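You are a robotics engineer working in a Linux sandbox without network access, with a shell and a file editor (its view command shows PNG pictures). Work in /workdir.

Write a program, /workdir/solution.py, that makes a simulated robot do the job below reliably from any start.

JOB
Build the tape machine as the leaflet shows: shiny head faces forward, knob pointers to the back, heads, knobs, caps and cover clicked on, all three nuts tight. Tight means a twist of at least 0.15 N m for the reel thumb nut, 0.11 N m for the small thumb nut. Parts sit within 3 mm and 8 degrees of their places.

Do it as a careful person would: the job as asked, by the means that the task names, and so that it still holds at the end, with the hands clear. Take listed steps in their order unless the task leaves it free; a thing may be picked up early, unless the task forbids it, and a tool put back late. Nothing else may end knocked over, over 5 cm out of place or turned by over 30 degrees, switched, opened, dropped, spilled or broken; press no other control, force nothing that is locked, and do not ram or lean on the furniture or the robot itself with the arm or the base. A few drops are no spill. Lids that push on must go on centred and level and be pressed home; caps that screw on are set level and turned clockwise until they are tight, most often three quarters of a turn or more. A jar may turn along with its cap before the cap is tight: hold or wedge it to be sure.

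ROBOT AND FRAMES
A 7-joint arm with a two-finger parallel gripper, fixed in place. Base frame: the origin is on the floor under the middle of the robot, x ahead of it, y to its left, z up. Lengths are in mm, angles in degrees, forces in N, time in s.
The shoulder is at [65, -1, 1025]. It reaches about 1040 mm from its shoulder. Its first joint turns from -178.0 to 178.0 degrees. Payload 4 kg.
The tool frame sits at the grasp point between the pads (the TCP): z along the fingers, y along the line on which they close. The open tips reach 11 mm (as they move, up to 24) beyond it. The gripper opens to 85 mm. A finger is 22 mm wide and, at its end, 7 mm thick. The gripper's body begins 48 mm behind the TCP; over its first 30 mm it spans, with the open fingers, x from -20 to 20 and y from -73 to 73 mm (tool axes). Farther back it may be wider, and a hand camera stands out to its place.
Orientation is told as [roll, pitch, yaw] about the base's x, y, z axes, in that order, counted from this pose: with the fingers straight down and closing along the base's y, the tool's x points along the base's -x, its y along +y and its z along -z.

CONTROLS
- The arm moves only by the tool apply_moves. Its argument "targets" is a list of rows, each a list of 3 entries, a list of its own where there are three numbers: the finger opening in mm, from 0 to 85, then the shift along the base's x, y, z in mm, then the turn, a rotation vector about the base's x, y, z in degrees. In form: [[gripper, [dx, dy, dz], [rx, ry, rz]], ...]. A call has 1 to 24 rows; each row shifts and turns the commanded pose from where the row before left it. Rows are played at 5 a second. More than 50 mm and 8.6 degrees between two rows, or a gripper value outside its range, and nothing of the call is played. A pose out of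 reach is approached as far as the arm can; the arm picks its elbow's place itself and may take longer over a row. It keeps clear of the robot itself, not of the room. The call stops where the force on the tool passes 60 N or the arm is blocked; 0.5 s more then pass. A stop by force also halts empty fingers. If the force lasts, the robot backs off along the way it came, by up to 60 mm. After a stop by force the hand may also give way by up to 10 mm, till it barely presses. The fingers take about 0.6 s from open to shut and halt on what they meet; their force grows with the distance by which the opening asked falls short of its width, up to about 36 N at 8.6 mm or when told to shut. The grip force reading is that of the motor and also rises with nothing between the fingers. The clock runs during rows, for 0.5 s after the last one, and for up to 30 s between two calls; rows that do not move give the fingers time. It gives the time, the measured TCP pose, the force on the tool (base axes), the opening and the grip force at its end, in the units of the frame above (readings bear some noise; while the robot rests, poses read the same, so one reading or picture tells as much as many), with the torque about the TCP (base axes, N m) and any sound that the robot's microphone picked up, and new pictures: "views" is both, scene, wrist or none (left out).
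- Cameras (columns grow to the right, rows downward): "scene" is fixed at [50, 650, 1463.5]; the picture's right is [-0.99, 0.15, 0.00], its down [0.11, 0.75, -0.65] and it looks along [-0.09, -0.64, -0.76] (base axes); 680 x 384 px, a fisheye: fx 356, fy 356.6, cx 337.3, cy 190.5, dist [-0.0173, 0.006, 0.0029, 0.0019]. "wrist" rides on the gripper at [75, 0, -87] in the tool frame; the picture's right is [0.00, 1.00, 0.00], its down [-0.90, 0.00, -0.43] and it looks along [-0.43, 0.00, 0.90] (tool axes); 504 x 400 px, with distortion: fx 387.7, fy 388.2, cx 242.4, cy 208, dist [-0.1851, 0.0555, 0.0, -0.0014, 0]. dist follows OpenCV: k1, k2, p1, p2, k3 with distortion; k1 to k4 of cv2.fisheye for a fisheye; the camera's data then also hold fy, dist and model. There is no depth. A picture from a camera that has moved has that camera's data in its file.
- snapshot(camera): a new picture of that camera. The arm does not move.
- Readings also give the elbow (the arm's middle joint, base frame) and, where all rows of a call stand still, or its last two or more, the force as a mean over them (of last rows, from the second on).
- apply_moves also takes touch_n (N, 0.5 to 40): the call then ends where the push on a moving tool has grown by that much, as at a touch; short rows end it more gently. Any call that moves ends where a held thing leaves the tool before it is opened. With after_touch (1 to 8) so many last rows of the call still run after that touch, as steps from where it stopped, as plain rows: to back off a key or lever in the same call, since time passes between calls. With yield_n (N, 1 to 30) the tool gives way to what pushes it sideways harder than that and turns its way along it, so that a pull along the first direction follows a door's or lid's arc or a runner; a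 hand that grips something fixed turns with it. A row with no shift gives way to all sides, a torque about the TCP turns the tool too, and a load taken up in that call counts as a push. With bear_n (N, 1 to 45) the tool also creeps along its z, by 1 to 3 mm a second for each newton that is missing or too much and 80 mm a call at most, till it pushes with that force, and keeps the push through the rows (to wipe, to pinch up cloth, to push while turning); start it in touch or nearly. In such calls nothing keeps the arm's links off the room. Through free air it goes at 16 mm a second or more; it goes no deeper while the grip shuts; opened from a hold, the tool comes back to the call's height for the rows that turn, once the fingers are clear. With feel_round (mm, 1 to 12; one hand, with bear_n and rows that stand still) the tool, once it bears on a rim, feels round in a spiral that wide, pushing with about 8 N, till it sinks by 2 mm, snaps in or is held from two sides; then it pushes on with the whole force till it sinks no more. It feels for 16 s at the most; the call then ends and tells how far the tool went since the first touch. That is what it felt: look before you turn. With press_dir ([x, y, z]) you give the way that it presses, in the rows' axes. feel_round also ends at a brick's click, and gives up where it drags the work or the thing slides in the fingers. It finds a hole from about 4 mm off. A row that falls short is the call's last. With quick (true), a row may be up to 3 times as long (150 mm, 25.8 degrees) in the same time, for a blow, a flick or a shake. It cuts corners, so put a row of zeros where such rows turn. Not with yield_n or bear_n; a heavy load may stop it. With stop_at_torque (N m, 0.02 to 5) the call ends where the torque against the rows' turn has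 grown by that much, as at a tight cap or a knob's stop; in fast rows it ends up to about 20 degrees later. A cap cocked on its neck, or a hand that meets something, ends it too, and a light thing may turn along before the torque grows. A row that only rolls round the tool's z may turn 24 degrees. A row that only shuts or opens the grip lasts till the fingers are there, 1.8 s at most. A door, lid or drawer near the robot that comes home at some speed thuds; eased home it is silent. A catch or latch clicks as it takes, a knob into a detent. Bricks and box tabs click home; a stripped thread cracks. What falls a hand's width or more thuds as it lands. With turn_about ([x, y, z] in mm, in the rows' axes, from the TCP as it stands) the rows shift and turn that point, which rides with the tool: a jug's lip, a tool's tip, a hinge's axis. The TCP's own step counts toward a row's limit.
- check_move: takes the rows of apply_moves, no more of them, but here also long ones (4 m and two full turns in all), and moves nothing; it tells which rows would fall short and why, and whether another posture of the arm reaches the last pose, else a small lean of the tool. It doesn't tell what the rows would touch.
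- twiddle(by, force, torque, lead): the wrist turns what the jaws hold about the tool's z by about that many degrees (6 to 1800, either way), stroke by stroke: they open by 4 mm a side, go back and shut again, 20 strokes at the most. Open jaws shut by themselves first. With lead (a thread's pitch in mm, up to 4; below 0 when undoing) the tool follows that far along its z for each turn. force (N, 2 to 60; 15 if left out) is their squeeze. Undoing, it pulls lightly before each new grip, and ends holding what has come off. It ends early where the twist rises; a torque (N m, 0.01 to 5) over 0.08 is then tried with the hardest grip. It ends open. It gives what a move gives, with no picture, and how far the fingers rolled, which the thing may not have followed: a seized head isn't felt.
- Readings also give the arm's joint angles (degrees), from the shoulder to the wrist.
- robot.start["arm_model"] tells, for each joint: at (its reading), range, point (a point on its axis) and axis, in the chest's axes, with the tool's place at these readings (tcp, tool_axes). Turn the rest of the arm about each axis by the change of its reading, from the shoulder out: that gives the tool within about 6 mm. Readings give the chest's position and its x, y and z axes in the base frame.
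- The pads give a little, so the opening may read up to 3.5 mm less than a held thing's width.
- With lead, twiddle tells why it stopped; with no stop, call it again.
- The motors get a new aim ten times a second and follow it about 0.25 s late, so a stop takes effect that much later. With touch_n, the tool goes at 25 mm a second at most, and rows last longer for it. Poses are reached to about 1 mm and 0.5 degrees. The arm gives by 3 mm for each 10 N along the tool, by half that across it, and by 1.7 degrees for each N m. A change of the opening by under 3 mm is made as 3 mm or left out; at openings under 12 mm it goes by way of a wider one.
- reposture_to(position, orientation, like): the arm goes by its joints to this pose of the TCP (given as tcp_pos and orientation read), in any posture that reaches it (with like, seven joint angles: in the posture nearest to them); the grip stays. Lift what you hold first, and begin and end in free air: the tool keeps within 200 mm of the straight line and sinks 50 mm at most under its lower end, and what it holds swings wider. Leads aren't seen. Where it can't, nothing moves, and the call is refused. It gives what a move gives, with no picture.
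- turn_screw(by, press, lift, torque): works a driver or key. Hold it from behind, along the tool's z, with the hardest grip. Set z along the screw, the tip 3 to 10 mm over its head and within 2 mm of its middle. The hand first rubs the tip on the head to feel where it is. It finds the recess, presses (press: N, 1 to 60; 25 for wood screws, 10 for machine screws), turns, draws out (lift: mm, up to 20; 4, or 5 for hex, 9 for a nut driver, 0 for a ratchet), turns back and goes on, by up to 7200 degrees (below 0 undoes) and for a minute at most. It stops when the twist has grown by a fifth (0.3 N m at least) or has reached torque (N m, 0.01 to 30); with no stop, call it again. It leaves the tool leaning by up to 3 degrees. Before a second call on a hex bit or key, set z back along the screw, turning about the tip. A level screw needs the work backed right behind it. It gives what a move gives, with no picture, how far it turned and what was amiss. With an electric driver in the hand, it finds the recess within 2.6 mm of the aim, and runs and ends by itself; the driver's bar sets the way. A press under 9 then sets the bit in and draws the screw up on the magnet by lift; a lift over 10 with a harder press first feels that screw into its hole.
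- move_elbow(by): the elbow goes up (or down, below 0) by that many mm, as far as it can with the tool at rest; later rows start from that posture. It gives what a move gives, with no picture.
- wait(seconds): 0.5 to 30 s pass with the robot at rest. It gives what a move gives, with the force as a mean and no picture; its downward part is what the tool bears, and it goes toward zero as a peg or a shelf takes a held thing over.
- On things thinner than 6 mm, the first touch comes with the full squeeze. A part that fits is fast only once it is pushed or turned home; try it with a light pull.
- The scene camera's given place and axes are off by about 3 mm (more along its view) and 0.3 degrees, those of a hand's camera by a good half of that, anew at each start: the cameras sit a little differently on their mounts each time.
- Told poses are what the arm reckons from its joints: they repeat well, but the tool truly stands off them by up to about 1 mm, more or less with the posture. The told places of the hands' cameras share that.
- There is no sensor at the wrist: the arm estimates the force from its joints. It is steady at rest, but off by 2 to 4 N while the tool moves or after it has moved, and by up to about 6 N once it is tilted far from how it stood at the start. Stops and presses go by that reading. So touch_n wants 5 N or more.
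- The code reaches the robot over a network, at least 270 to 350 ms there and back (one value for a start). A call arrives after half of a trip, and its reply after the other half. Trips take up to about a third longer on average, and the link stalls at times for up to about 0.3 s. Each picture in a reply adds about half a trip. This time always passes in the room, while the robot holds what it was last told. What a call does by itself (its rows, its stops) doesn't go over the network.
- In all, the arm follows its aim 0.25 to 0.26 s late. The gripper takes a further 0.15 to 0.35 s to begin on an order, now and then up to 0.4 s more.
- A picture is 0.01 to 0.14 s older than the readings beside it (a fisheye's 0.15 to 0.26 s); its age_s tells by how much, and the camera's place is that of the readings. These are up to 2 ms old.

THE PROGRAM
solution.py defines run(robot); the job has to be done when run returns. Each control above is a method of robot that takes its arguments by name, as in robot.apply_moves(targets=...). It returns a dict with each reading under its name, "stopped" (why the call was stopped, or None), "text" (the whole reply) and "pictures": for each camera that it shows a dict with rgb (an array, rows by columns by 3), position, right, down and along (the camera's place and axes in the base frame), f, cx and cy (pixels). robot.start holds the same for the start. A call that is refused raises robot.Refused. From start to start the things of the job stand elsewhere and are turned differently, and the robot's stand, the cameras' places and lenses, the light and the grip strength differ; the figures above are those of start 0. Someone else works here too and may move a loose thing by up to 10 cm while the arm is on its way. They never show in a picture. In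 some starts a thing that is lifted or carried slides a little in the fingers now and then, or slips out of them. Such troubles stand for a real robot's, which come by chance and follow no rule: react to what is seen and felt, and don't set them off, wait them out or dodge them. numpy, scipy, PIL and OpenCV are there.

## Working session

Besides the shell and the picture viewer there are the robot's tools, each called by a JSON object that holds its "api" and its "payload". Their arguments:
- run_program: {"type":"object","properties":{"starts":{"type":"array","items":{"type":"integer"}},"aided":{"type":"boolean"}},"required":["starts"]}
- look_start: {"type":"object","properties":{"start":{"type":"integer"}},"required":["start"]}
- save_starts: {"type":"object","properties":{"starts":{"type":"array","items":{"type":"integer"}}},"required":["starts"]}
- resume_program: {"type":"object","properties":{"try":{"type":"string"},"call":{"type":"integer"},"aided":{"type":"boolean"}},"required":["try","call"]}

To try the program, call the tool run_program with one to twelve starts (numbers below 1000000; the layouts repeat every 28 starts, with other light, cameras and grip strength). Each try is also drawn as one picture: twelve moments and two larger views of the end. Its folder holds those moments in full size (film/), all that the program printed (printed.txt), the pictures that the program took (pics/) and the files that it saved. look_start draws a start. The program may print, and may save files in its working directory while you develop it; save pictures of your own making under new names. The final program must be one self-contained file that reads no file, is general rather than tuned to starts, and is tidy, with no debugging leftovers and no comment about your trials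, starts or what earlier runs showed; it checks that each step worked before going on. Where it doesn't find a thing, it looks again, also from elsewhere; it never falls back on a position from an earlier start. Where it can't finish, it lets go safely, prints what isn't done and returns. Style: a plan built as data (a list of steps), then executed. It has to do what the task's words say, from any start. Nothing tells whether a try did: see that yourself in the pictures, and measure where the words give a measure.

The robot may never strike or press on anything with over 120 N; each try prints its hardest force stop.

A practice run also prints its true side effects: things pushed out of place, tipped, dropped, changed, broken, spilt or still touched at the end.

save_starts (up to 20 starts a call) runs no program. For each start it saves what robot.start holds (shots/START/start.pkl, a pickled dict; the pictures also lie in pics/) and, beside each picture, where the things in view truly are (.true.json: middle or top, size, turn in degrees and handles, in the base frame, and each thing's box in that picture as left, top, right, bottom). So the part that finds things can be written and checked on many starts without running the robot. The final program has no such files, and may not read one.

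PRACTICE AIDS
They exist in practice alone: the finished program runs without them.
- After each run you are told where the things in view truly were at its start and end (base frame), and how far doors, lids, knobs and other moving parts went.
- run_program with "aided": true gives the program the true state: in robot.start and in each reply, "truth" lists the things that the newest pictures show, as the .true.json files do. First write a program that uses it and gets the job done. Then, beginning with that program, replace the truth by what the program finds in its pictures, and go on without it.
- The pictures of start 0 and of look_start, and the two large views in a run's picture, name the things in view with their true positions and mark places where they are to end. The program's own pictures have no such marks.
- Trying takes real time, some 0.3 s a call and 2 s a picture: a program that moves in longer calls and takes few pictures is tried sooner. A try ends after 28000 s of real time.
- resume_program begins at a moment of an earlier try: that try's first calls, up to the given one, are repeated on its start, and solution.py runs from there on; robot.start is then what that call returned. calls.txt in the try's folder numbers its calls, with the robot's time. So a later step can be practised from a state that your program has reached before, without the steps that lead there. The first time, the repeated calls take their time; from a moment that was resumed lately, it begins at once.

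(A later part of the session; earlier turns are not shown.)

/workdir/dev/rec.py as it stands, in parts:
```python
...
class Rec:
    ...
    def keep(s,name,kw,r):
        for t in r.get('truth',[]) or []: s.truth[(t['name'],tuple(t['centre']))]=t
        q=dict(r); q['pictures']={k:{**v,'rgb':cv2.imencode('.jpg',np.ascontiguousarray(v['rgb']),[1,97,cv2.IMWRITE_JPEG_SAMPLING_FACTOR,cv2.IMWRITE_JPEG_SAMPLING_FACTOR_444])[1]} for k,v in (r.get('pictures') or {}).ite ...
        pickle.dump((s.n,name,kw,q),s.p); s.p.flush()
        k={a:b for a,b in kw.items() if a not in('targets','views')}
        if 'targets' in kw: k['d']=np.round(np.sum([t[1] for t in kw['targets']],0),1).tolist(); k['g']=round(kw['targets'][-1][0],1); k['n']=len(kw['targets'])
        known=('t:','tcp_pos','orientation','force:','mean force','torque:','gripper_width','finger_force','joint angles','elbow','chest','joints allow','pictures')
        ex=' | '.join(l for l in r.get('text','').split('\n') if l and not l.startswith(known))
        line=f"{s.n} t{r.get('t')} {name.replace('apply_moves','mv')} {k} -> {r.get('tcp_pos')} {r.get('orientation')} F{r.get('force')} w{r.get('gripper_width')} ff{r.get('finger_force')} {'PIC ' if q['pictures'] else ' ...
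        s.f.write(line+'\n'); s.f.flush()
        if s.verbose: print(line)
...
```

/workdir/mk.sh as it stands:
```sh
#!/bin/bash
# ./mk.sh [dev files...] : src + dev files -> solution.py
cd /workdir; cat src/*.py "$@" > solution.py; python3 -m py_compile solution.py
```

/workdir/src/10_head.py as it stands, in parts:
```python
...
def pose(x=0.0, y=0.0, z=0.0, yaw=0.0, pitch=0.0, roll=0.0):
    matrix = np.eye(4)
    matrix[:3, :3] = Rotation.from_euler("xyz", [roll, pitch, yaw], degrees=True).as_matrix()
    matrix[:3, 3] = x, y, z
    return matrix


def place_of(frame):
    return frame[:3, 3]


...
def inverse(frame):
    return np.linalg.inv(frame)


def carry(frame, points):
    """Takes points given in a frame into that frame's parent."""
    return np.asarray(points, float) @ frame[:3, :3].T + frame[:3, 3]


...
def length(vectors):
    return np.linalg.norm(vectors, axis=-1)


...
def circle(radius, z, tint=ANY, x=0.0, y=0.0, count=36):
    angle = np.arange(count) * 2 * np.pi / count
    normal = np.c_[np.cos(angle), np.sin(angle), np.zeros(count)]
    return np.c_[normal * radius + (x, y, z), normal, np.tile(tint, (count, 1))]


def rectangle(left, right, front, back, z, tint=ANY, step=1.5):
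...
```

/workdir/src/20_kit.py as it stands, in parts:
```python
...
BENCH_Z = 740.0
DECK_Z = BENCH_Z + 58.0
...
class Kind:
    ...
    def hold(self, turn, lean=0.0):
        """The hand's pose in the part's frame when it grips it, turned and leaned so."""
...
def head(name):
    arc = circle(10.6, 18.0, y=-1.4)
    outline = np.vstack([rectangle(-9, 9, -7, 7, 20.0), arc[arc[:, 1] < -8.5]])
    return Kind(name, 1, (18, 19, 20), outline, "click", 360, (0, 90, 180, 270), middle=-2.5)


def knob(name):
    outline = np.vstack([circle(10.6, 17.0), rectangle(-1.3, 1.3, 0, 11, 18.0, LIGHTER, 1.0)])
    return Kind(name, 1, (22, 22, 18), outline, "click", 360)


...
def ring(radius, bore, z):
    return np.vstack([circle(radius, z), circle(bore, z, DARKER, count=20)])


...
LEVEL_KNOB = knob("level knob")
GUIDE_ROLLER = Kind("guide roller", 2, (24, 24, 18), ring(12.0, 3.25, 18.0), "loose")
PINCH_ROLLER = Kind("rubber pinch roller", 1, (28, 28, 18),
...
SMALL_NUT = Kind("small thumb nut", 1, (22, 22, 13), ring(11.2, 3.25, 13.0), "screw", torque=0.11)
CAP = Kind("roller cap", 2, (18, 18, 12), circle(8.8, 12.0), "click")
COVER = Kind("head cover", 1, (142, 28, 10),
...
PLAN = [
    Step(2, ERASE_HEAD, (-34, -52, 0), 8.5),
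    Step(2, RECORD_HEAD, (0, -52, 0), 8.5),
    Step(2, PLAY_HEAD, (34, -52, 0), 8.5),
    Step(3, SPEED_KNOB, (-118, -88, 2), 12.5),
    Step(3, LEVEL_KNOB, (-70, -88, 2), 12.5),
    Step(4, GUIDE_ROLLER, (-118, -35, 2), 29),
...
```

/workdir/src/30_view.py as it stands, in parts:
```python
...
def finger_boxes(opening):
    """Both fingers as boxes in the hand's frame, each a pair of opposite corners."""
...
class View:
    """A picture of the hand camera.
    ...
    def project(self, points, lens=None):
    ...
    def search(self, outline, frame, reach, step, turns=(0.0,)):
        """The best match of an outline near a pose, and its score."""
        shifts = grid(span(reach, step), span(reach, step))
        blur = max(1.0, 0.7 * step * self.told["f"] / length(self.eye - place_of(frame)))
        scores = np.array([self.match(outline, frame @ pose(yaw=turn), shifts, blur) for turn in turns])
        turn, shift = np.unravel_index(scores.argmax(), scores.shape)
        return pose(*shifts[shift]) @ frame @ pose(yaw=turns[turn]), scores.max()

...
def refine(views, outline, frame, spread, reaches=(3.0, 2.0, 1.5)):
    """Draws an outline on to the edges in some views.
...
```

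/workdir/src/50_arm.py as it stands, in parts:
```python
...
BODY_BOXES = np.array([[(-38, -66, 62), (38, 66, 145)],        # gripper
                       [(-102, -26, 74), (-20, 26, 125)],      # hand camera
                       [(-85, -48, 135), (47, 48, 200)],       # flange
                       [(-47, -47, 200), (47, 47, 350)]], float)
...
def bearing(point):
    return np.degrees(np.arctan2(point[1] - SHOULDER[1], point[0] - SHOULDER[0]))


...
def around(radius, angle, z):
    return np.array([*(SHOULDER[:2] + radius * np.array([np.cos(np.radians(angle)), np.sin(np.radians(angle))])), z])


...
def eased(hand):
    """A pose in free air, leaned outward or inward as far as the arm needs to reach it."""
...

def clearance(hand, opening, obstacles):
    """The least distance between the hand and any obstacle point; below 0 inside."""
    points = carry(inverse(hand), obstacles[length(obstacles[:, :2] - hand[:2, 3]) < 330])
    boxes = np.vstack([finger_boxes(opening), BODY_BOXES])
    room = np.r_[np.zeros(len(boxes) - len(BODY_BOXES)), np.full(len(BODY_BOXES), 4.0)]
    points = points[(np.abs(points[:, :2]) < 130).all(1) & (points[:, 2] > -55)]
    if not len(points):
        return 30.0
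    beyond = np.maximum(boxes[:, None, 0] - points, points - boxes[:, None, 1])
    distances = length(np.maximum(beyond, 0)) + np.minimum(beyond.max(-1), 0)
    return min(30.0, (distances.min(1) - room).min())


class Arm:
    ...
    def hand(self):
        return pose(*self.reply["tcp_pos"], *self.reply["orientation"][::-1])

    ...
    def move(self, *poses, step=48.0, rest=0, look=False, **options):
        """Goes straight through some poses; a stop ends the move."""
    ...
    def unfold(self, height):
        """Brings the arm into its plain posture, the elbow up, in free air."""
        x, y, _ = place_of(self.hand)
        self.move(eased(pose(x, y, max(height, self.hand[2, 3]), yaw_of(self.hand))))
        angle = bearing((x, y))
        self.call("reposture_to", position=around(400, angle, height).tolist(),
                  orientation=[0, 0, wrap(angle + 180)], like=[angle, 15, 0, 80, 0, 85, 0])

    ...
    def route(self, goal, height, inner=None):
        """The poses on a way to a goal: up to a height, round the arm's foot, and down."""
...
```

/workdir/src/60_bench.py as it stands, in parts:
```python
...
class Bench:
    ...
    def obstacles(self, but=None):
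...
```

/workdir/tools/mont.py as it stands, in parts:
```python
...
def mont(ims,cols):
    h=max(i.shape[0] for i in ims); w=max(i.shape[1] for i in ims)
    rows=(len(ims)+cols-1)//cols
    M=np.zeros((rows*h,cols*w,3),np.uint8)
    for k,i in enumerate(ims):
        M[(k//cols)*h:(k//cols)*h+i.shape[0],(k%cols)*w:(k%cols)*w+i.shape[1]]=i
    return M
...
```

```bash
cd /workdir
cat > tools/lg.py <<'E'
import sys,re
# compact view of a calls.log: lg.py RUN [regex]
pat=sys.argv[2] if len(sys.argv)>2 else None
for l in open(f'/workdir/runs/{sys.argv[1]}/calls.log'):
    l=l.rstrip().replace('the force on the tool changed by as much as was asked; the commanded pose now lies on the rows line,as far along as the tool got','TOUCH')
    if pat is None or re.search(pat,l): print(l)
E
python3 - <<'E'
import re
out=''
for l in open('/workdir/runs/007_start11/calls.log'):
    l=l.rstrip()
    if l.startswith('## step'): out+='\n'+l[3:]+': '
    elif l.startswith('##'): out+=re.sub(r'(\.\d)\d+',r'\1',re.sub(r'\s+',' ',l[3:])).replace('[ ','[').replace(' ]',']')+'; '
    else:
        m=re.search(r'ff[\d.-]+ (PIC )?(.*)',l)
        if m and m.group(2) and 'as much as was asked' not in l: out+='<'+m.group(2)[:70]+'> '
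print(out)
E
```

```text
<PIC> 
step 2, erase head: <PIC> found [-0.1 -0.7 0.] 0.5 room 2.6 7.0; <PIC> near [0.3 -0.0 0.] [-0.5 0.4 -1.4] hand err [0.1 -0.6 0.6]; <PIC> held [0.0 3.0 -30.7] -0.0 0.6; <PIC> carried [1. -0.1 -0.] 0.0 deck [-0.0 0.0 0.] 103; over [0.1 -0.0 11.4]; touch [0.4 -0.1 7.8]; bear [0.5 -0.2 7.8]; <the tool went since the first touch: [1.0,2.5,-2.7] | stopped in row 4> felt [-1.3 1.2 5.2]; 25 [-1.5 1.2 3.6]; <heard: snap> 40 [-1.6 1.3 -6.1]; eased [-1.6 1.4 -6.1]; <PIC> result [-0.4 1.2 0.] 0.6; 
step 2, record head: <PIC> found [0.8 -0.0 0.] 0.6 room 5.5 7.0; <PIC> near [-0.0 -0.1 0.] [-0.3 -0.3 -1.0] hand err [-0.5 0.0 -0.3]; <PIC> held [-0.5 3.4 -29.9] 0.3 0.6; <PIC> carried [-0.3 -0.3 0.] 0.0 deck [-0. 0.1 0.] 119; over [0.1 0.3 11.4]; touch [-0.2 1.7 6.5]; bear [-0.4 1.6 6.0]; <the tool went since the first touch: [-0.6,1.3,-1.9] | stopped in row > felt [-0.2 1.4 4.2]; <heard: snap> 25 [-0.0 1.6 0.4]; <stops so far: 1,the hardest at 60 N | stopped in row 5: the force on t> 40 [-0.5 1.5 -5.]; <stops so far: 1,the hardest at 60 N> eased [-0.4 1.6 -4.8]; <stops so far: 1,the hardest at 60 N> <stops so far: 1,the hardest at 60 N> result [0.0 0.7 0.] 0.6; 
step 2, playback head: <stops so far: 1,the hardest at 60 N> found [0.8 -0.6 0.] 0.7 room 9.1 7.0; <stops so far: 1,the hardest at 60 N> <stops so far: 1,the hardest at 60 N> near [0.3 0.2 0.] [-0.1 0.2 -0.4] hand err [-0.5 -0.0 -0.7]; <stops so far: 1,the hardest at 60 N> held [-0.7 -2.1 -29.3] 0.0 0.6; <stops so far: 1,the hardest at 60 N> carried [-0.0 -0.9 0.] 0.0 deck [-0.0 -0.1 0.] 125; <stops so far: 1,the hardest at 60 N> <stops so far: 1,the hardest at 60 N> <stops so far: 1,the hardest at 60 N> <stops so far: 1,the hardest at 60 N> <stops so far: 1,the hardest at 60 N> over [-0.4 -0.2 11.6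]; touch [0.4 0.1 5.3]; <stops so far: 1,the hardest at 60 N> bear [0.3 0.1 4.7]; <heard: snap | stops so far: 1,the hardest at 60 N> 25 [0.3 0.2 -0.0]; <stops so far: 1,the hardest at 60 N> 40 [-0.2 0. -5.1]; <stops so far: 1,the hardest at 60 N> eased [-0.2 -0.0 -5.1]; <stops so far: 1,the hardest at 60 N> <stops so far: 1,the hardest at 60 N> result [-0.0 0.6 0.] 0.6; 
step 3, speed knob: <stops so far: 1,the hardest at 60 N> <stops so far: 1,the hardest at 60 N> found [0.2 -0.5 0.] 0.6 room 30.0 10.5; <stops so far: 1,the hardest at 60 N> <stops so far: 1,the hardest at 60 N> near [-0.2 0.3 0.] [-0.5 0.3 0.7] hand err [1.1 0.5 -0.1]; <stops so far: 1,the hardest at 60 N> held [-1.7 -0.5 -27.6] 4.4 0.5; <stops so far: 1,the hardest at 60 N> <stops so far: 1,the hardest at 60 N> carried [0.1 1.3 0.] 0.0 deck [0.0 0.0 0.] 109; <stops so far: 1,the hardest at 60 N> <stops so far: 1,the hardest at 60 N> <stops so far: 1,the hardest at 60 N> <stops so far: 1,the hardest at 60 N> <stops so far: 1,the hardest at 60 N> over [-0.2 -0.4 13.9]; touch [0.4 -0.2 9.9]; <stops so far: 1,the hardest at 60 N> bear [0.4 -0.2 9.9]; <the tool went since the first touch: [0.0,1.7,-9.1] | stops so far: 1,> felt [-1.3 -0.2 0.9]; <heard: snap | stops so far: 1,the hardest at 60 N> 25 [-1.1 0.1 -0.5]; <stops so far: 1,the hardest at 60 N> 40 [-1.0 1.1 -5.3]; <heard: pop | stops so far: 1,the hardest at 60 N> eased [-1.2 0.6 -5.3]; <heard: snap | stops so far: 1,the hardest at 60 N> <stops so far: 1,the hardest at 60 N> result [-0.0 -1.1 0.] 0.5; 
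step 3, level knob: <stops so far: 1,the hardest at 60 N> found [0.1 -0.7 0.] 0.5 room 30.0 7.5; <stops so far: 1,the hardest at 60 N> <stops so far: 1,the hardest at 60 N> near [-0.3 0.0 0.] [-0. 0.0 -0.2] hand err [-0.2 0.1 -0.2]; <stops so far: 1,the hardest at 60 N> held [-0.2 -0.7 -27.9] 2.4 0.6; <stops so far: 1,the hardest at 60 N> <stops so far: 1,the hardest at 60 N> carried [0.3 1.5 -0.] 0.0 deck [0.0 0.0 0.] 139; <stops so far: 1,the hardest at 60 N> <stops so far: 1,the hardest at 60 N> <stops so far: 1,the hardest at 60 N> <stops so far: 1,the hardest at 60 N> <stops so far: 1,the hardest at 60 N> over [0.3 -0.0 13.5]; touch [0.4 -0.0 9.7]; <stops so far: 1,the hardest at 60 N> bear [0.4 -0.0 9.7]; <the tool went since the first touch: [0.2,1.5,-9.1] | stops so far: 1,> felt [-1.1 -0.0 0.5]; <heard: snap | stops so far: 1,the hardest at 60 N> 25 [-1.4 0.2 -0.7]; <heard: pop | stops so far: 1,the hardest at 60 N> 40 [-1.4 1.1 -5.7]; <stops so far: 1,the hardest at 60 N> eased [-1.1 0.5 -5.6]; <heard: snap | stops so far: 1,the hardest at 60 N> <stops so far: 1,the hardest at 60 N> result [0.1 -0.2 0.] 0.5; 
step 4, left guide roller: <stops so far: 1,the hardest at 60 N> found [0.5 -0.5 0.] 0.8 room 12.7 12.5; <stops so far: 1,the hardest at 60 N> <stops so far: 1,the hardest at 60 N> near [0.2 0.2 0.] [0. -0.3 -0.7] hand err [-0.2 -0.4 0.2]; <stops so far: 1,the hardest at 60 N> held [-0.5 0.5 -28.0] -0.0 0.6; <stops so far: 1,the hardest at 60 N> carried [-1.2 -0.3 -0.] 0.0 deck [0.1 -0.1 0.] 114; <stops so far: 1,the hardest at 60 N> <stops so far: 1,the hardest at 60 N> <stops so far: 1,the hardest at 60 N> <stops so far: 1,the hardest at 60 N> <stops so far: 1,the hardest at 60 N> over [0.6 0.0 29.9]; touch [0.3 0.1 25.8]; <stops so far: 1,the hardest at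 60 N> bear [0.3 0.3 25.8]; <the tool went since the first touch: [-1.4,1.1,-26.2] | stops so far: > felt [-0.8 -0.5 -0.4]; <stops so far: 1,the hardest at 60 N> eased [-0.9 -0.5 -0.4]; <stops so far: 1,the hardest at 60 N> <stops so far: 1,the hardest at 60 N> result [-0.1 0.5 0.] 0.5; 
step 4, right guide roller: <stops so far: 1,the hardest at 60 N> found [0.6 -1.1 0.] 0.7 room 30.0 12.6; <stops so far: 1,the hardest at 60 N> <stops so far: 1,the hardest at 60 N> near [0.0 -0.1 0.] [0.1 0.3 -0.6] hand err [-0.1 0.1 0.6]; <stops so far: 1,the hardest at 60 N> held [-0.0 -0.8 -28.4] 0.0 0.5; <stops so far: 1,the hardest at 60 N> carried [-0.1 0.6 0.] 0.0 deck [-0.0 -0.4 0.] 102; <stops so far: 1,the hardest at 60 N> <stops so far: 1,the hardest at 60 N> <stops so far: 1,the hardest at 60 N> <stops so far: 1,the hardest at 60 N> <stops so far: 1,the hardest at 60 N> over [0.2 0.0 29.6]; touch [0.1 0.0 0.0]; <stops so far: 1,the hardest at 60 N> bear [0.1 0.1 -0.0]; <stops so far: 1,the hardest at 60 N> eased [0.1 0.2 -0.0]; <stops so far: 1,the hardest at 60 N> <stops so far: 1,the hardest at 60 N> result [0.2 0.0 0.] 0.5; 
step 4, rubber pinch roller: <stops so far: 1,the hardest at 60 N> found [0.6 -0.9 0.] 0.6 room 30.0 13.4; <stops so far: 1,the hardest at 60 N> <stops so far: 1,the hardest at 60 N> near [-0.4 -0.2 0.] [0.0 0.4 -1.1] hand err [-0.8 0.0 0.2]; <stops so far: 1,the hardest at 60 N> held [0.1 -0.3 -27.9] -0.2 0.6; <stops so far: 1,the hardest at 60 N> carried [-0.1 1.2 0.0] 0.0 deck [0.0 0.1 0.] 129; <stops so far: 1,the hardest at 60 N> <stops so far: 1,the hardest at 60 N> <stops so far: 1,the hardest at 60 N> <stops so far: 1,the hardest at 60 N> <stops so far: 1,the hardest at 60 N> over [0.0 -0.0 31.1]; touch [-0.1 -0.3 18.2]; <stops so far: 1,the hardest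 at 60 N> bear [-0.5 -0.2 12.0]; <stops so far: 1,the hardest at 60 N> eased [-0.5 -0.2 11.9]; <stops so far: 1,the hardest at 60 N> <stops so far: 1,the hardest at 60 N> result [-0.3 0.5 0.] 0.6; 
step 5, small thumb nut: <stops so far: 1,the hardest at 60 N> found [0.8 -0.8 0.] 0.6 room 30.0 2.4; <stops so far: 1,the hardest at 60 N> <stops so far: 1,the hardest at 60 N> near [-0.2 -0.2 0.] [0.3 0.9 -1.7] hand err [-0.0 0.0 0.4]; <stops so far: 1,the hardest at 60 N> held [-0.3 -0.6 -26.2] -0.0 0.7; <stops so far: 1,the hardest at 60 N> carried [-0.3 1.3 0.] 0.0 deck [-0.1 0.1 0.] 111; <stops so far: 1,the hardest at 60 N> <stops so far: 1,the hardest at 60 N> <stops so far: 1,the hardest at 60 N> <stops so far: 1,the hardest at 60 N> <stops so far: 1,the hardest at 60 N> over [-0.1 -0.3 12.3]; touch [-1.2 0.4 6.8]; <stops so far: 1,the hardest at 60 N> bear [-1.2 0.4 6.8]; <stops so far: 1,the hardest at 60 N> <stops so far: 1,the hardest at 60 N | fingers rolled: 960.0 | strokes:> tw [-0.4 -1.0 3.5]; <stops so far: 1,the hardest at 60 N | fingers rolled: 900.0 | strokes:> tw [-0.5 -0.8 1.6]; <stops so far: 1,the hardest at 60 N | fingers rolled: 271.0 | strokes:> tw [0.0 0.3 1.3]; <stops so far: 1,the hardest at 60 N> <stops so far: 1,the hardest at 60 N> result [-0.1 0.1 0.] 0.5; 
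step 5, left roller cap: <stops so far: 1,the hardest at 60 N> found [1.0 -0.6 0.] 0.7 room 12.9 3.3; <stops so far: 1,the hardest at 60 N> <stops so far: 1,the hardest at 60 N> near [0.9 0.0 0.] [-0.8 0.2 -1.9] hand err [-0.0 0.1 -0.2]; <stops so far: 1,the hardest at 60 N> held [-0.8 0.3 -25.9] -0.0 0.3; <stops so far: 1,the hardest at 60 N> carried [0.0 0.0 -0.] 0.0 deck [0.0 -0.0 0.] 101; <stops so far: 1,the hardest at 60 N> <stops so far: 1,the hardest at 60 N> <stops so far: 1,the hardest at 60 N> <stops so far: 1,the hardest at 60 N> <stops so far: 1,the hardest at 60 N> over [-0.5 -0.4 11.0]; touch [0.7 0.2 0.8]; <stops so far: 1,the hardest at 60 N> bear [0.6 0.4 0.7]; <heard: snap | stops so far: 1,the hardest at 60 N> 25 [0.7 0.6 -0.2]; <stops so far: 1,the hardest at 60 N> 40 [0.9 0.9 -2.5]; <stops so far: 1,the hardest at 60 N> eased [1.0 0.9 -2.5]; <stops so far: 1,the hardest at 60 N> <stops so far: 1,the hardest at 60 N> result [0.5 0.7 0.] 0.5; 
step 5, right roller cap: <stops so far: 1,the hardest at 60 N> found [0.3 -0.9 0.] 0.5 room 30.0 3.3; <stops so far: 1,the hardest at 60 N> <stops so far: 1,the hardest at 60 N> near [0.4 -0.6 0.] [-0.5 0.9 -2.4] hand err [-0.4 -0.1 0.1]; <stops so far: 1,the hardest at 60 N> held [-0.9 -0.0 -25.2] 0.0 0.3; <stops so far: 1,the hardest at 60 N> carried [-0.1 -0.0 0.] 0.0 deck [-0.3 -0.4 0.] 71; <stops so far: 1,the hardest at 60 N> <stops so far: 1,the hardest at 60 N> <stops so far: 1,the hardest at 60 N> <stops so far: 1,the hardest at 60 N> <stops so far: 1,the hardest at 60 N> over [0.2 -0.0 10.7]; touch [0.7 0.1 0.7]; <stops so far: 1,the hardest at 60 N> bear [0.8 0.6 0.6]; <heard: snap | stops so far: 1,the hardest at 60 N> 25 [0.5 0.2 -0.3]; <stops so far: 1,the hardest at 60 N> 40 [0.7 0.3 -2.2]; <stops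 so far: 1,the hardest at 60 N> eased [0.7 0.2 -2.1]; <stops so far: 1,the hardest at 60 N> <stops so far: 1,the hardest at 60 N> result [0.4 0.6 0.] 0.5; 
step 6, head cover: <stops so far: 1,the hardest at 60 N> found [0.3 -1.1 0.] 0.8 room -7.0 8.6; <stops so far: 2,the hardest at 60 N | stopped in row 2: the force on t> <stops so far: 2,the hardest at 60 N> near [-0.1 0.1 0.] [0.0 0.5 0.7] hand err [1.2 -0.4 11.7]; <stops so far: 3,the hardest at 60 N | stopped in row 1: the force on t> held [-0.5 -5.8 -35.7] -0.2 0.0; <stops so far: 3,the hardest at 60 N> carried [-1.4 1.3 -0.0] 0.0 deck [-0.2 0.1 0.] 106; <stops so far: 3,the hardest at 60 N> <stops so far: 3,the hardest at 60 N> <stops so far: 3,the hardest at 60 N> <stops so far: 3,the hardest at 60 N> <stops so far: 3,the hardest at 60 N> over [0.1 -0.5 11.2]; <stops so far: 3,the hardest at 60 N> touch [0.7 0.1 -4.3]; <stops so far: 3,the hardest at 60 N> bear [0.4 0.6 -12.9]; <stops so far: 3,the hardest at 60 N> 25 [0.5 1.8 -16.1]; <stops so far: 3,the hardest at 60 N> 40 [0.5 2.0 -16.3]; <stops so far: 3,the hardest at 60 N> eased [0.1 0.4 -15.6]; <stops so far: 3,the hardest at 60 N> <stops so far: 3,the hardest at 60 N> result [-0.6 3.9 0.] 0.1; 
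step 7, left reel platter: <stops so far: 3,the hardest at 60 N> found [0.7 -1.2 0.] 0.4 room 20.8 22.7; <stops so far: 3,the hardest at 60 N> <stops so far: 3,the hardest at 60 N> near [0.4 0.2 0.] [-1.6 -0.7 -3.3] hand err [0.0 -0.2 -0.6]; <stops so far: 3,the hardest at 60 N> held [-1.7 0.1 -21.3] -0.2 0.4; <stops so far: 3,the hardest at 60 N> carried [-0.9 0.6 0.] 0.0 deck [-0.2 0.0 0.] 82; <stops so far: 3,the hardest at 60 N> <stops so far: 3,the hardest at 60 N> <stops so far: 3,the hardest at 60 N> over [-0.1 -0.0 46.8]; <stops so far: 3,the hardest at 60 N> touch [-0.0 -0.1 -0.0]; <stops so far: 3,the hardest at 60 N> bear [-0.1 0.2 -0.0]; <stops so far: 3,the hardest at 60 N> eased [-0.1 0.2 -0.0]; <stops so far: 3,the hardest at 60 N> <stops so far: 3,the hardest at 60 N> result [0.5 -0.2 0.] 0.5; 
step 7, right reel platter: <stops so far: 3,the hardest at 60 N> found [1.8 -1.0 0.] 0.4 room 30.0 18.6; <stops so far: 3,the hardest at 60 N> <stops so far: 3,the hardest at 60 N> near [-0.4 -0.4 0.] [-0.8 0.6 -1.7] hand err [0.3 -0.1 -0.5]; <stops so far: 3,the hardest at 60 N> held [-0.6 -0.2 -21.4] 0.3 0.5; <stops so far: 3,the hardest at 60 N> carried [-0.0 0.1 0.] 0.0 deck [-0.2 -0.2 0.] 82; <stops so far: 3,the hardest at 60 N> <stops so far: 3,the hardest at 60 N> <stops so far: 3,the hardest at 60 N> <stops so far: 3,the hardest at 60 N> <stops so far: 3,the hardest at 60 N> over [-0.8 0.2 46.2]; <stops so far: 3,the hardest at 60 N> touch [-0.1 0.4 0.2]; <stops so far: 3,the hardest at 60 N> bear [-0.1 0.5 0.2]; <stops so far: 3,the hardest at 60 N> eased [-0.1 0.5 0.7]; <stops so far: 3,the hardest at 60 N> <stops so far: 3,the hardest at 60 N> result [0.1 -0.2 0.] 0.6; 
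step 8, full reel: <stops so far: 3,the hardest at 60 N> found [1.1 -0.1 0.] 0.6 room 30.0 14.5; <stops so far: 3,the hardest at 60 N> <stops so far: 3,the hardest at 60 N> near [0.4 0.1 0.] [-0.1 -0.2 -1.5] hand err [0.0 0.5 -1.2]; <stops so far: 3,the hardest at 60 N> held [0.0 1.0 -38.1] 0.0 0.5; <stops so far: 3,the hardest at 60 N> carried [-1.1 -0.3 -0.] 0.0 deck [-0.0 -0.2 0.] 63; <stops so far: 3,the hardest at 60 N> <stops so far: 3,the hardest at 60 N> <stops so far: 3,the hardest at 60 N> <stops so far: 3,the hardest at 60 N> <stops so far: 3,the hardest at 60 N> over [0.1 -0.3 36.6]; <stops so far: 3,the hardest at 60 N> touch [0.7 0.0 0.0]; <stops so far: 3,the hardest at 60 N> bear [0.7 0.1 0.0]; <stops so far: 3,the hardest at 60 N> eased [0.7 -0.0 0.2]; <stops so far: 3,the hardest at 60 N> <stops so far: 3,the hardest at 60 N> result [0.2 1.0 0.] 0.6; 
step 8, empty reel: <stops so far: 3,the hardest at 60 N> found [1.4 -1.0 0.] 0.7 room 30.0 14.5; <stops so far: 3,the hardest at 60 N> <stops so far: 3,the hardest at 60 N> near [0.4 -0.7 0.] [-0.1 0.2 -0.9] hand err [-0.1 0.6 0.2]; <stops so far: 3,the hardest at 60 N> held [-1.3 1.1 -39.6] 0.2 0.4; <stops so far: 3,the hardest at 60 N> carried [0.2 -0.8 0.] 0.0 deck [-0.1 -0.7 0.] 49; <stops so far: 3,the hardest at 60 N> <stops so far: 3,the hardest at 60 N> <stops so far: 3,the hardest at 60 N> <stops so far: 3,the hardest at 60 N> <stops so far: 3,the hardest at 60 N> over [-0.5 -0.1 37.0]; touch [0.1 0.0 22.3]; <stops so far: 3,the hardest at 60 N> bear [0.3 0.2 22.3]; <stops so far: 3,the hardest at 60 N> eased [0.3 0.3 22.3]; <stops so far: 3,the hardest at 60 N> <stops so far: 3,the hardest at 60 N> result [0.6 0.8 0.] 0.6; 
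step 9, left reel thumb nut: <stops so far: 3,the hardest at 60 N> found [1.5 -0.8 0.] 0.6 room 21.5 2.9; <stops so far: 3,the hardest at 60 N> <stops so far: 3,the hardest at 60 N> near [-0.5 -0.3 0.] [-0.7 0.3 -0.8] hand err [-0.4 0.3 0.3]; <stops so far: 3,the hardest at 60 N> held [-0.3 -0.0 -25.9] -0.2 0.6; <stops so far: 3,the hardest at 60 N> carried [0.3 0.9 0.] 0.0 deck [-0.1 -0.1 0.] 60; <stops so far: 3,the hardest at 60 N> <stops so far: 3,the hardest at 60 N> <stops so far: 3,the hardest at 60 N> <stops so far: 3,the hardest at 60 N> <stops so far: 3,the hardest at 60 N> over [0. -0.5 12.6]; touch [-0.7 0.1 5.9]; <stops so far: 3,the hardest at 60 N> bear [-0.7 0.2 5.8]; <stops so far: 3,the hardest at 60 N> <stops so far: 3,the hardest at 60 N | fingers rolled: 920.0 | strokes:> tw [-1.1 -0.7 2.8]; <stops so far: 3,the hardest at 60 N | fingers rolled: 720.0 | strokes:> tw [-0.6 -0.3 1.3]; <stops so far: 3,the hardest at 60 N | fingers rolled: 540.0 | strokes:> tw [-0.5 0.0 0.0]; <stops so far: 3,the hardest at 60 N> <stops so far: 3,the hardest at 60 N> result [-0.1 0.2 0.] 0.7; 
step 9, right reel thumb nut: <stops so far: 3,the hardest at 60 N> found [0.8 -0.5 0.] 0.8 room 30.0 2.9; <stops so far: 3,the hardest at 60 N> <stops so far: 3,the hardest at 60 N> near [-0.0 -0.1 0.] [-0.4 -0.3 -0.7] hand err [0.8 -0.3 -0.0]; <stops so far: 3,the hardest at 60 N> held [0.9 0.8 -25.4] 0.0 0.8; <stops so far: 3,the hardest at 60 N> carried [-1.2 -0.8 -0.] 0.0 deck [-0.0 -0.4 0.] 57; <stops so far: 3,the hardest at 60 N> <stops so far: 3,the hardest at 60 N> <stops so far: 3,the hardest at 60 N> <stops so far: 3,the hardest at 60 N> <stops so far: 3,the hardest at 60 N> over [-0.0 0.3 12.8]; touch [-0.2 0.5 9.6]; <stops so far: 3,the hardest at 60 N> bear [-0.1 0.6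 9.6]; <stops so far: 3,the hardest at 60 N> <stops so far: 3,the hardest at 60 N | fingers rolled: 880.0 | strokes:> tw [-0.7 0.9 5.8]; <stops so far: 3,the hardest at 60 N | fingers rolled: 890.0 | strokes:> tw [-1.7 0.0 4.2]; <stops so far: 3,the hardest at 60 N | fingers rolled: 553.0 | strokes:> tw [-1.6 -1.6 2.4]; <stops so far: 3,the hardest at 60 N> <stops so far: 3,the hardest at 60 N> result [-0.4 -0.0 0.] 0.6; <stops so far: 3,the hardest at 60 N> <stops so far: 3,the hardest at 60 N> 
```

View /workdir/runs/007_start11/film.png

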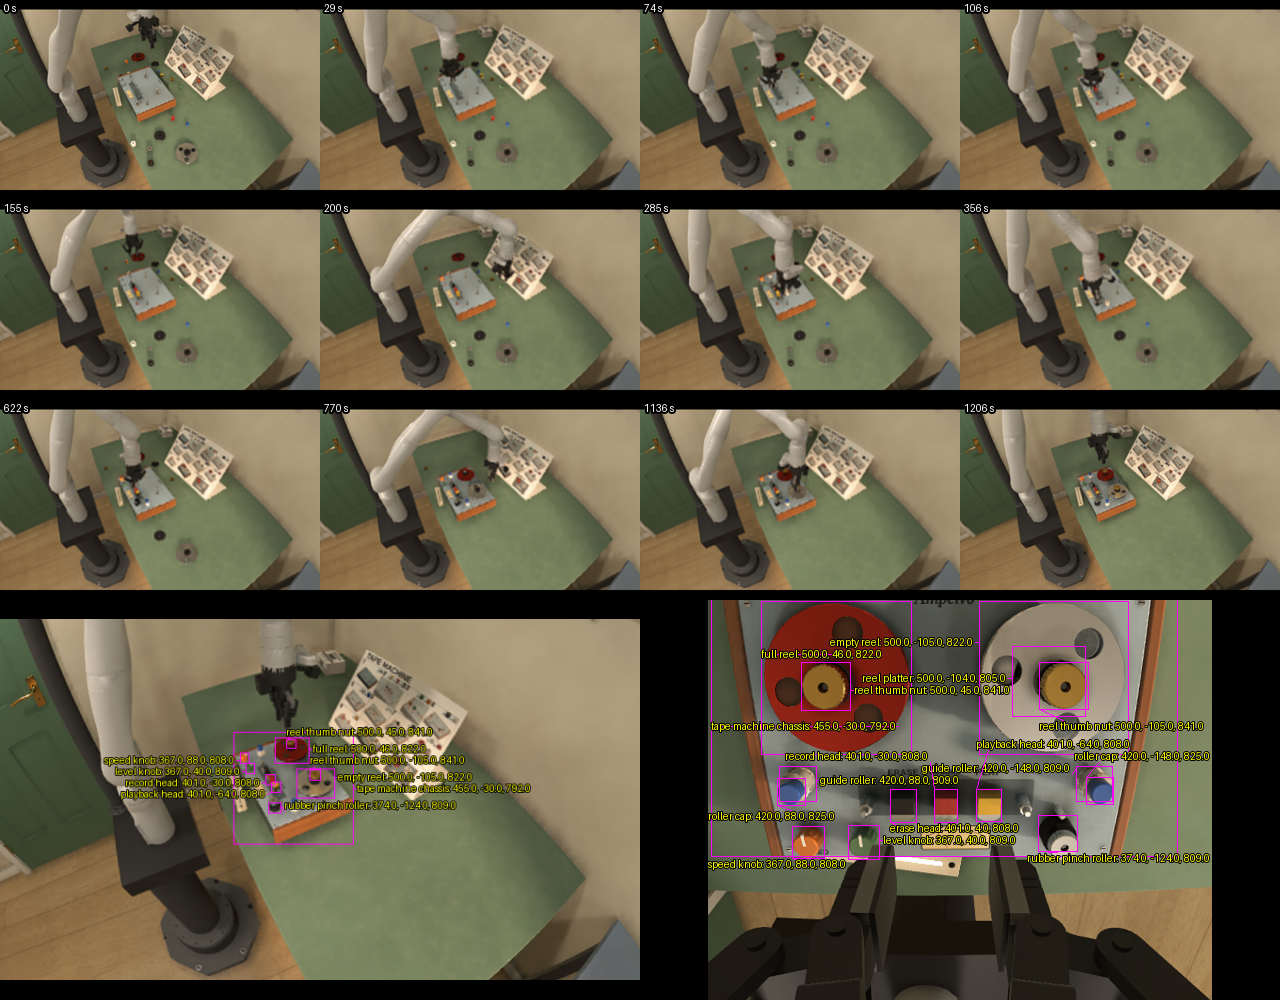

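```bash
cd /workdir
sed -i "s/'joints allow','pictures')/'joints allow','pictures','stops so far')/" dev/rec.py
sed -i -E 's/(\| )?stops so far: [0-9],the hardest at 60 N( \|)?//' runs/007_start11/calls.log
python3 tools/lg.py 007_start11 twiddle | sed -n '1,3p;6p;9p' | cut -c1-420; python3 tools/lg.py 007_start11 | awk '/step 3, speed/{f=1} /step 3, level/{f=0} f' | grep -v '^##' | tail -9 | cut -c1-260
cat > tools/ld.py <<'E'
import pickle,glob,sys,os
os.environ.setdefault('OMP_NUM_THREADS','1')
exec(''.join(open(f).read() for f in sorted(glob.glob('/workdir/src/*.py'))))
sys.path.insert(0,'/workdir/tools'); from mont import mont
np.set_printoptions(suppress=True,precision=2,linewidth=200)
def load(run,pics=True):
    f=open(f'/workdir/runs/{run}/replies.pkl','rb'); o=[]
    while True:
        try: n,name,kw,r=pickle.load(f)
        except Exception: return o
        if pics:
            for p in r['pictures'].values(): p['rgb']=cv2.imdecode(p['rgb'],1)
        o.append((n,name,kw,r))
def crop(v,outline,frame,size=230,half=None,draw=True):
    u=v.project(carry(frame,outline[:,:3])); c=(u.max(0)+u.min(0))/2; h=half or (u.max(0)-u.min(0)).max()*.8
    s=size/2/h; M=np.array([[s,0,size/2-s*c[0]],[0,s,size/2-s*c[1]]])
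    im=cv2.warpAffine(np.ascontiguousarray(v.told['rgb'][...,::-1]),M,(size,size),flags=cv2.INTER_CUBIC)
    im=(255*(im/255.)**.7).astype(np.uint8)
    if draw:
        for p in (u-c)*s+size/2: cv2.circle(im,tuple((p*16).astype(int).tolist()),12,(0,255,0),-1,cv2.LINE_AA,4)
    return im
E
python3 - <<'E'
exec(open('/workdir/tools/ld.py').read())
L=load('007_start11'); lens,deck,truth=pickle.load(open('dev/state.pkl','rb'))
print([k for k in [r for n,name,kw,r in L if name=='twiddle'][2] if k not in L[0][3]], [ {k:r[k] for k in r if k not in L[0][3]} for n,name,kw,r in L if 'snap' in r['text']][0])
P=[(n,r) for n,name,kw,r in L[1:] if r['pictures']]
print(len(P), [r['gripper_width'] for n,r in P if r['finger_force']>20][1::2])
ims=[]
C=[r for (n,r),(m,q) in zip(P[1:],P) if r['finger_force']>20 and q['finger_force']>20 and r['tcp_pos'][2]>850]
for r,step in zip(C,PLAN):
    v=View(r,lens); k=step.kind
    best=max((v.search(k.outline,v.hand@inverse(k.hold(t)),3,.5) for t in (k.flats or (np.arange(0,360,5) if k.symmetry else [0]))),key=lambda x:x[1])
    f=refine([v],k.outline,best[0],(2,2,0,5*bool(k.symmetry))); ims.append(crop(v,k.outline,f,300))
cv2.imwrite('v/a.jpg',mont(ims,6))
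E
```

```text
147 t421.9 twiddle {by: 1800,lead: 1.0,torque: 0.154,force: 20} -> [373.5,-124.2,847.7] [0.9,-0.2,-70.0] F[0.7,0.2,1.6] w33.9 ff0.1  fingers rolled: 960.0 | strokes: 6
148 t492.7 twiddle {by: 1800,lead: 1.0,torque: 0.154,force: 20} -> [373.7,-123.6,845.8] [0.5,-1.1,-70.3] F[-0.2,-1.2,1.2] w33.9 ff0.1  fingers rolled: 900.0 | strokes: 6
149 t530.5 twiddle {by: 1800,lead: 1.0,torque: 0.154,force: 20} -> [373.6,-123.6,845.5] [-1.2,0.3,66.1] F[-0.5,-0.2,0.4] w33.6 ff0.1  fingers rolled: 271.0 | strokes: 4 | stopped: the twist at the wrist rose to the torque asked for
278 t971.8 twiddle {by: 1800,lead: 1.0,torque: 0.21,force: 20} -> [500.0,44.8,859.9] [-0.2,-0.3,140.5] F[0.3,-1.3,0.8] w40.9 ff0.1  fingers rolled: 540.0 | strokes: 6 | stopped: the twist at the wrist rose to the torque asked for
296 t1198.0 twiddle {by: 1800,lead: 1.0,torque: 0.21,force: 20} -> [499.9,-104.7,861.8] [0.6,0.5,114.7] F[-1.9,-0.1,1.0] w38.8 ff0.2  fingers rolled: 553.0 | strokes: 6 | stopped: the twist at the wrist rose to the torque asked for
60 t177.9 mv {d: [-0.5,0.0,0.6],g: 0.0,n: 2} -> [365.2,87.8,841.5] [0.4,0.0,165.5] F[0.1,0.2,0.3] w21.3 ff34.5
61 t179.6 mv {touch_n: 6,d: [0.4,-0.5,-17.9],g: 0.0,n: 9} -> [365.4,87.0,837.5] [0.4,-0.1,165.5] F[0.3,0.1,2.3] w21.3 ff34.7  stopped in row 4: TOUCH
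62 t181.2 mv {bear_n: 10,d: [0,0,0],g: 0.0,n: 4} -> [365.4,87.0,837.5] [0.3,0.0,165.6] F[-1.1,-0.4,9.8] w21.3 ff34.3
63 t185.1 mv {bear_n: 12,feel_round: 3,d: [0,0,0],g: 0.0,n: 4} -> [365.3,88.8,828.5] [0.3,0.1,165.6] F[-1.1,0.0,3.5] w21.3 ff34.9 the tool went since the first touch: [0.0,1.7,-9.1]  stopped in row 4: it sank and bears again,or is held from two sides; the comm
64 t187.2 mv {bear_n: 25,d: [0,0,0],g: 0.0,n: 6} -> [365.6,88.6,827.0] [0.2,0.3,165.5] F[-5.3,-0.9,24.7] w21.3 ff34.9 heard: snap
65 t189.2 mv {bear_n: 40,d: [0,0,0],g: 0.0,n: 6} -> [366.5,88.4,822.2] [0.0,0.4,165.4] F[-7.6,-3.1,41.0] w21.3 ff34.6
66 t191.2 mv {bear_n: 2,d: [0,0,0],g: 0.0,n: 6} -> [366.2,88.7,822.2] [0.2,0.2,165.5] F[0.2,-2.0,3.1] w21.3 ff35.0 heard: pop
67 t193.0 mv {d: [0,0,0],g: 29.0,n: 3} -> [365.9,89.0,821.6] [0.2,0.2,165.5] F[-0.5,-1.1,1.1] w29.0 ff0.1 heard: snap
68 t194.4 mv {d: [0.0,0.0,45.0],g: 29.0,n: 3} -> [365.7,88.9,866.9] [0.1,0.3,165.5] F[-0.2,-0.6,0.2] w29.0 ff0.0 PIC
['stops so far', 'fingers rolled', 'strokes'] {'heard': 'snap'}
91 [18.9, 18.9, 18.9, 21.3, 22.0, 22.4, 23.1, 28.7, 22.8, 17.8, 17.8, 56.0, 54.9, 28.3, 28.3, 26.9, 25.5]
```

View /workdir/v/a.jpg

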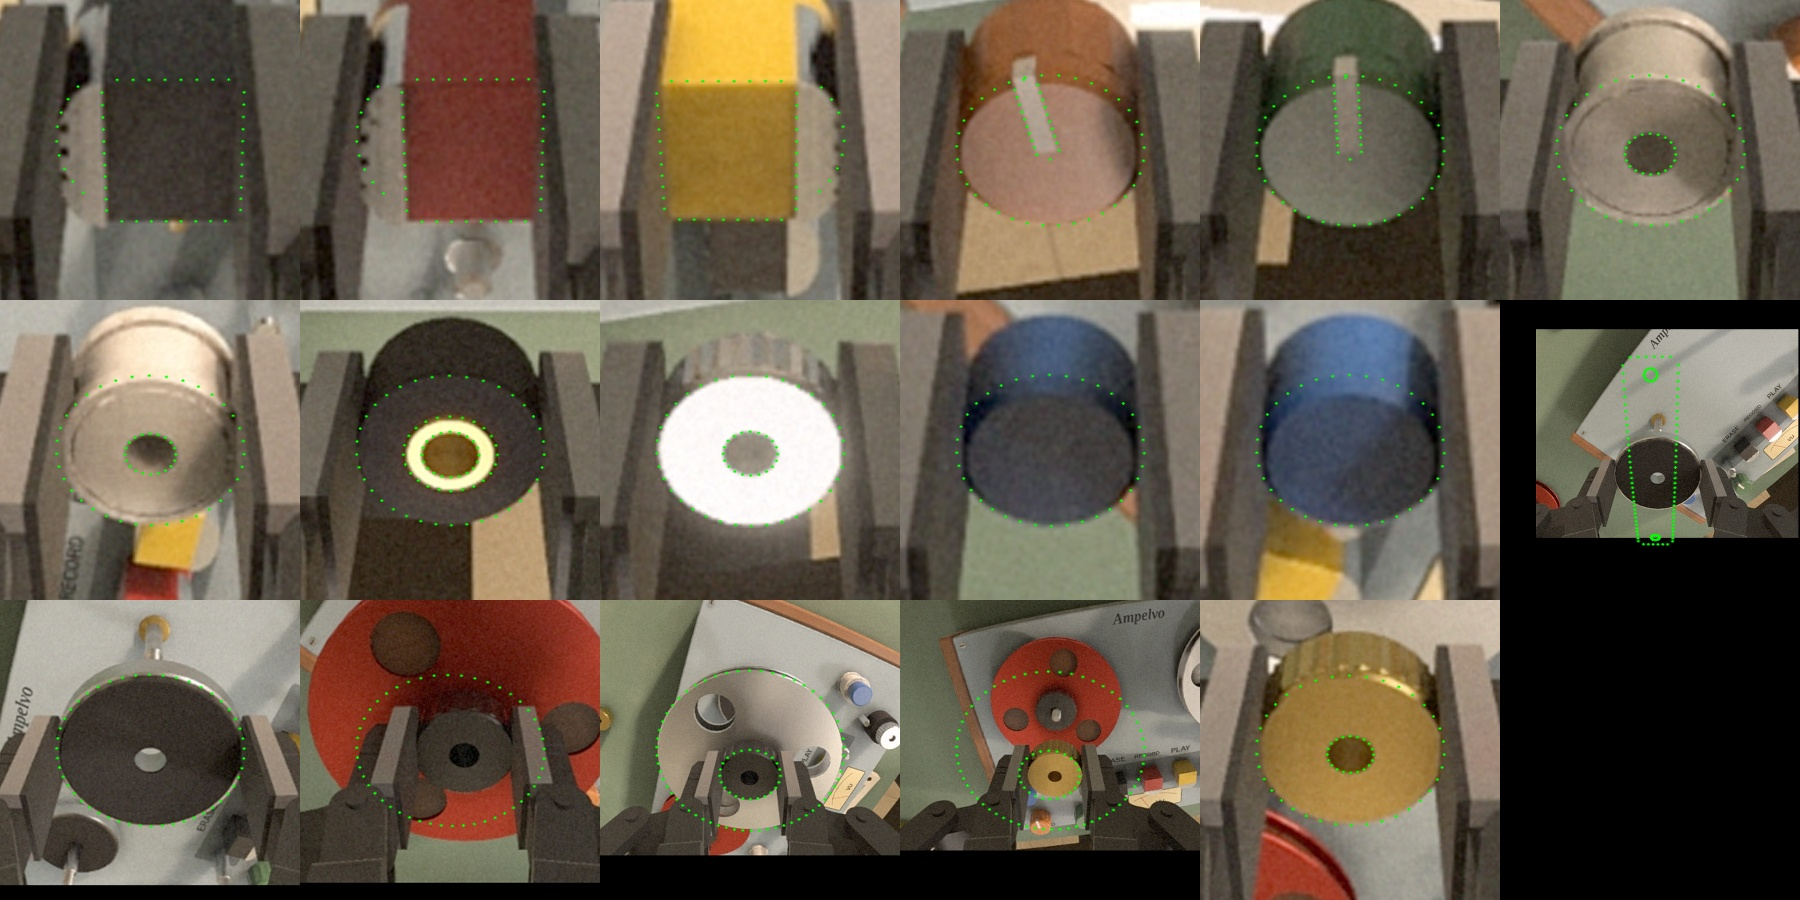

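```bash
cd /workdir
python3 - <<'E'
s=open('src/20_kit.py').read()
s=s.replace("arc = circle(10.6, 18.0, y=-1.4)","arc = circle(10.6, 19.0, y=-1.3)").replace("rectangle(-9, 9, -7, 7, 20.0)","rectangle(-8.8, 8.8, -6.8, 6.8, 20.0)")
s=s.replace("circle(10.6, 17.0), rectangle(-1.3, 1.3, 0, 11,","circle(10.2, 17.0), rectangle(-1.3, 1.3, 0, 10.6,").replace("ring(12.0, 3.25, 18.0)","ring(11.7, 3.25, 18.0)").replace("circle(8.8, 12.0)","circle(8.2, 12.0)")
s=s.replace("(-118, -88, 2)","(-118, -88, 1.5)").replace("(-70, -88, 2)","(-70, -88, 1.5)")
open('src/20_kit.py','w').write(s)
s=open('src/50_arm.py').read()
s=s.replace('''def clearance(hand, opening, obstacles):
    """The least distance between the hand and any obstacle point; below 0 inside."""
    points = carry(inverse(hand), obstacles[length(obstacles[:, :2] - hand[:2, 3]) < 330])
    boxes = np.vstack([finger_boxes(opening), BODY_BOXES])
    room = np.r_[np.zeros(len(boxes) - len(BODY_BOXES)), np.full(len(BODY_BOXES), 4.0)]
    points = points[(np.abs(points[:, :2]) < 130).all(1) & (points[:, 2] > -55)]
''','''def aimed(target, distance, yaw, pitch):
    """The hand's pose from which its camera has a point in the middle of its picture."""
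    sight = carry(pose(yaw=yaw, pitch=pitch), np.array([-75, 0, 87]) + distance * np.array([0.43, 0, -0.903]))
    return pose(*(target - sight), yaw, pitch)


def clearance(hand, opening, obstacles, load=()):
    """The least distance of any obstacle point from the hand and its load's boxes; below 0 inside."""
    points = carry(inverse(hand), obstacles[length(obstacles[:, :2] - hand[:2, 3]) < 330])
    boxes = np.vstack([BODY_BOXES, finger_boxes(opening), *load])
    room = 4.0 * (np.arange(len(boxes)) < len(BODY_BOXES))
    points = points[(np.abs(points[:, :2]) < 130).all(1) & (points[:, 2] > -75)]
''')
open('src/50_arm.py','w').write(s)
E
cat > dev/e3.py <<'E'
def run(robot):
    rb=Rec(robot); a=Arm(rb); B=Bench()
    c=[t for t in rb.truth.values() if 'chassis' in t['name']][0]; B.deck=pose(*c['centre'][:2],DECK_Z,c['yaw'])
    a.opening=0; a.unfold(1100); b=bearing(place_of(B.deck))
    for r,d,pitch,dist in [(340,-50,25,450),(340,0,25,450),(340,50,25,450)]+[(670,d,33,455) for d in (50,25,0,-25,-50)]:
        a.move(*a.route(eased(aimed(around(r,b+d,BENCH_Z),dist,b+d+180,pitch)),1060),look=True)
    for t in rb.truth.values():
        if 'leaflet' in t['name']: B.leaflet=pose(*t['centre'][:2],BENCH_Z,t['yaw'])@pose(y=-96.5)
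    O=B.obstacles()
    for tw,pitch,dist,(x,y) in ((120,0,260,(-50,-30)),(50,0,300,(0,-20)),(90,15,240,(40,-40)),(180,-10,280,(0,-20)),(250,0,200,(10,-60)),(310,0,300,(0,-20))):
        g=eased(aimed(carry(B.deck,(x,y,0)),dist,b+tw,pitch))
        for h,inner in ((895,None),(895,400),(1060,None)):
            R=a.route(g,h,inner)
            if min(clearance(p,0,O) for p in R)>12: a.move(*R,look=True); break
    pickle.dump(rb.truth,open('truth.pkl','wb'))
E
./mk.sh dev/rec.py dev/e3.py
```

```text
(no output)
```

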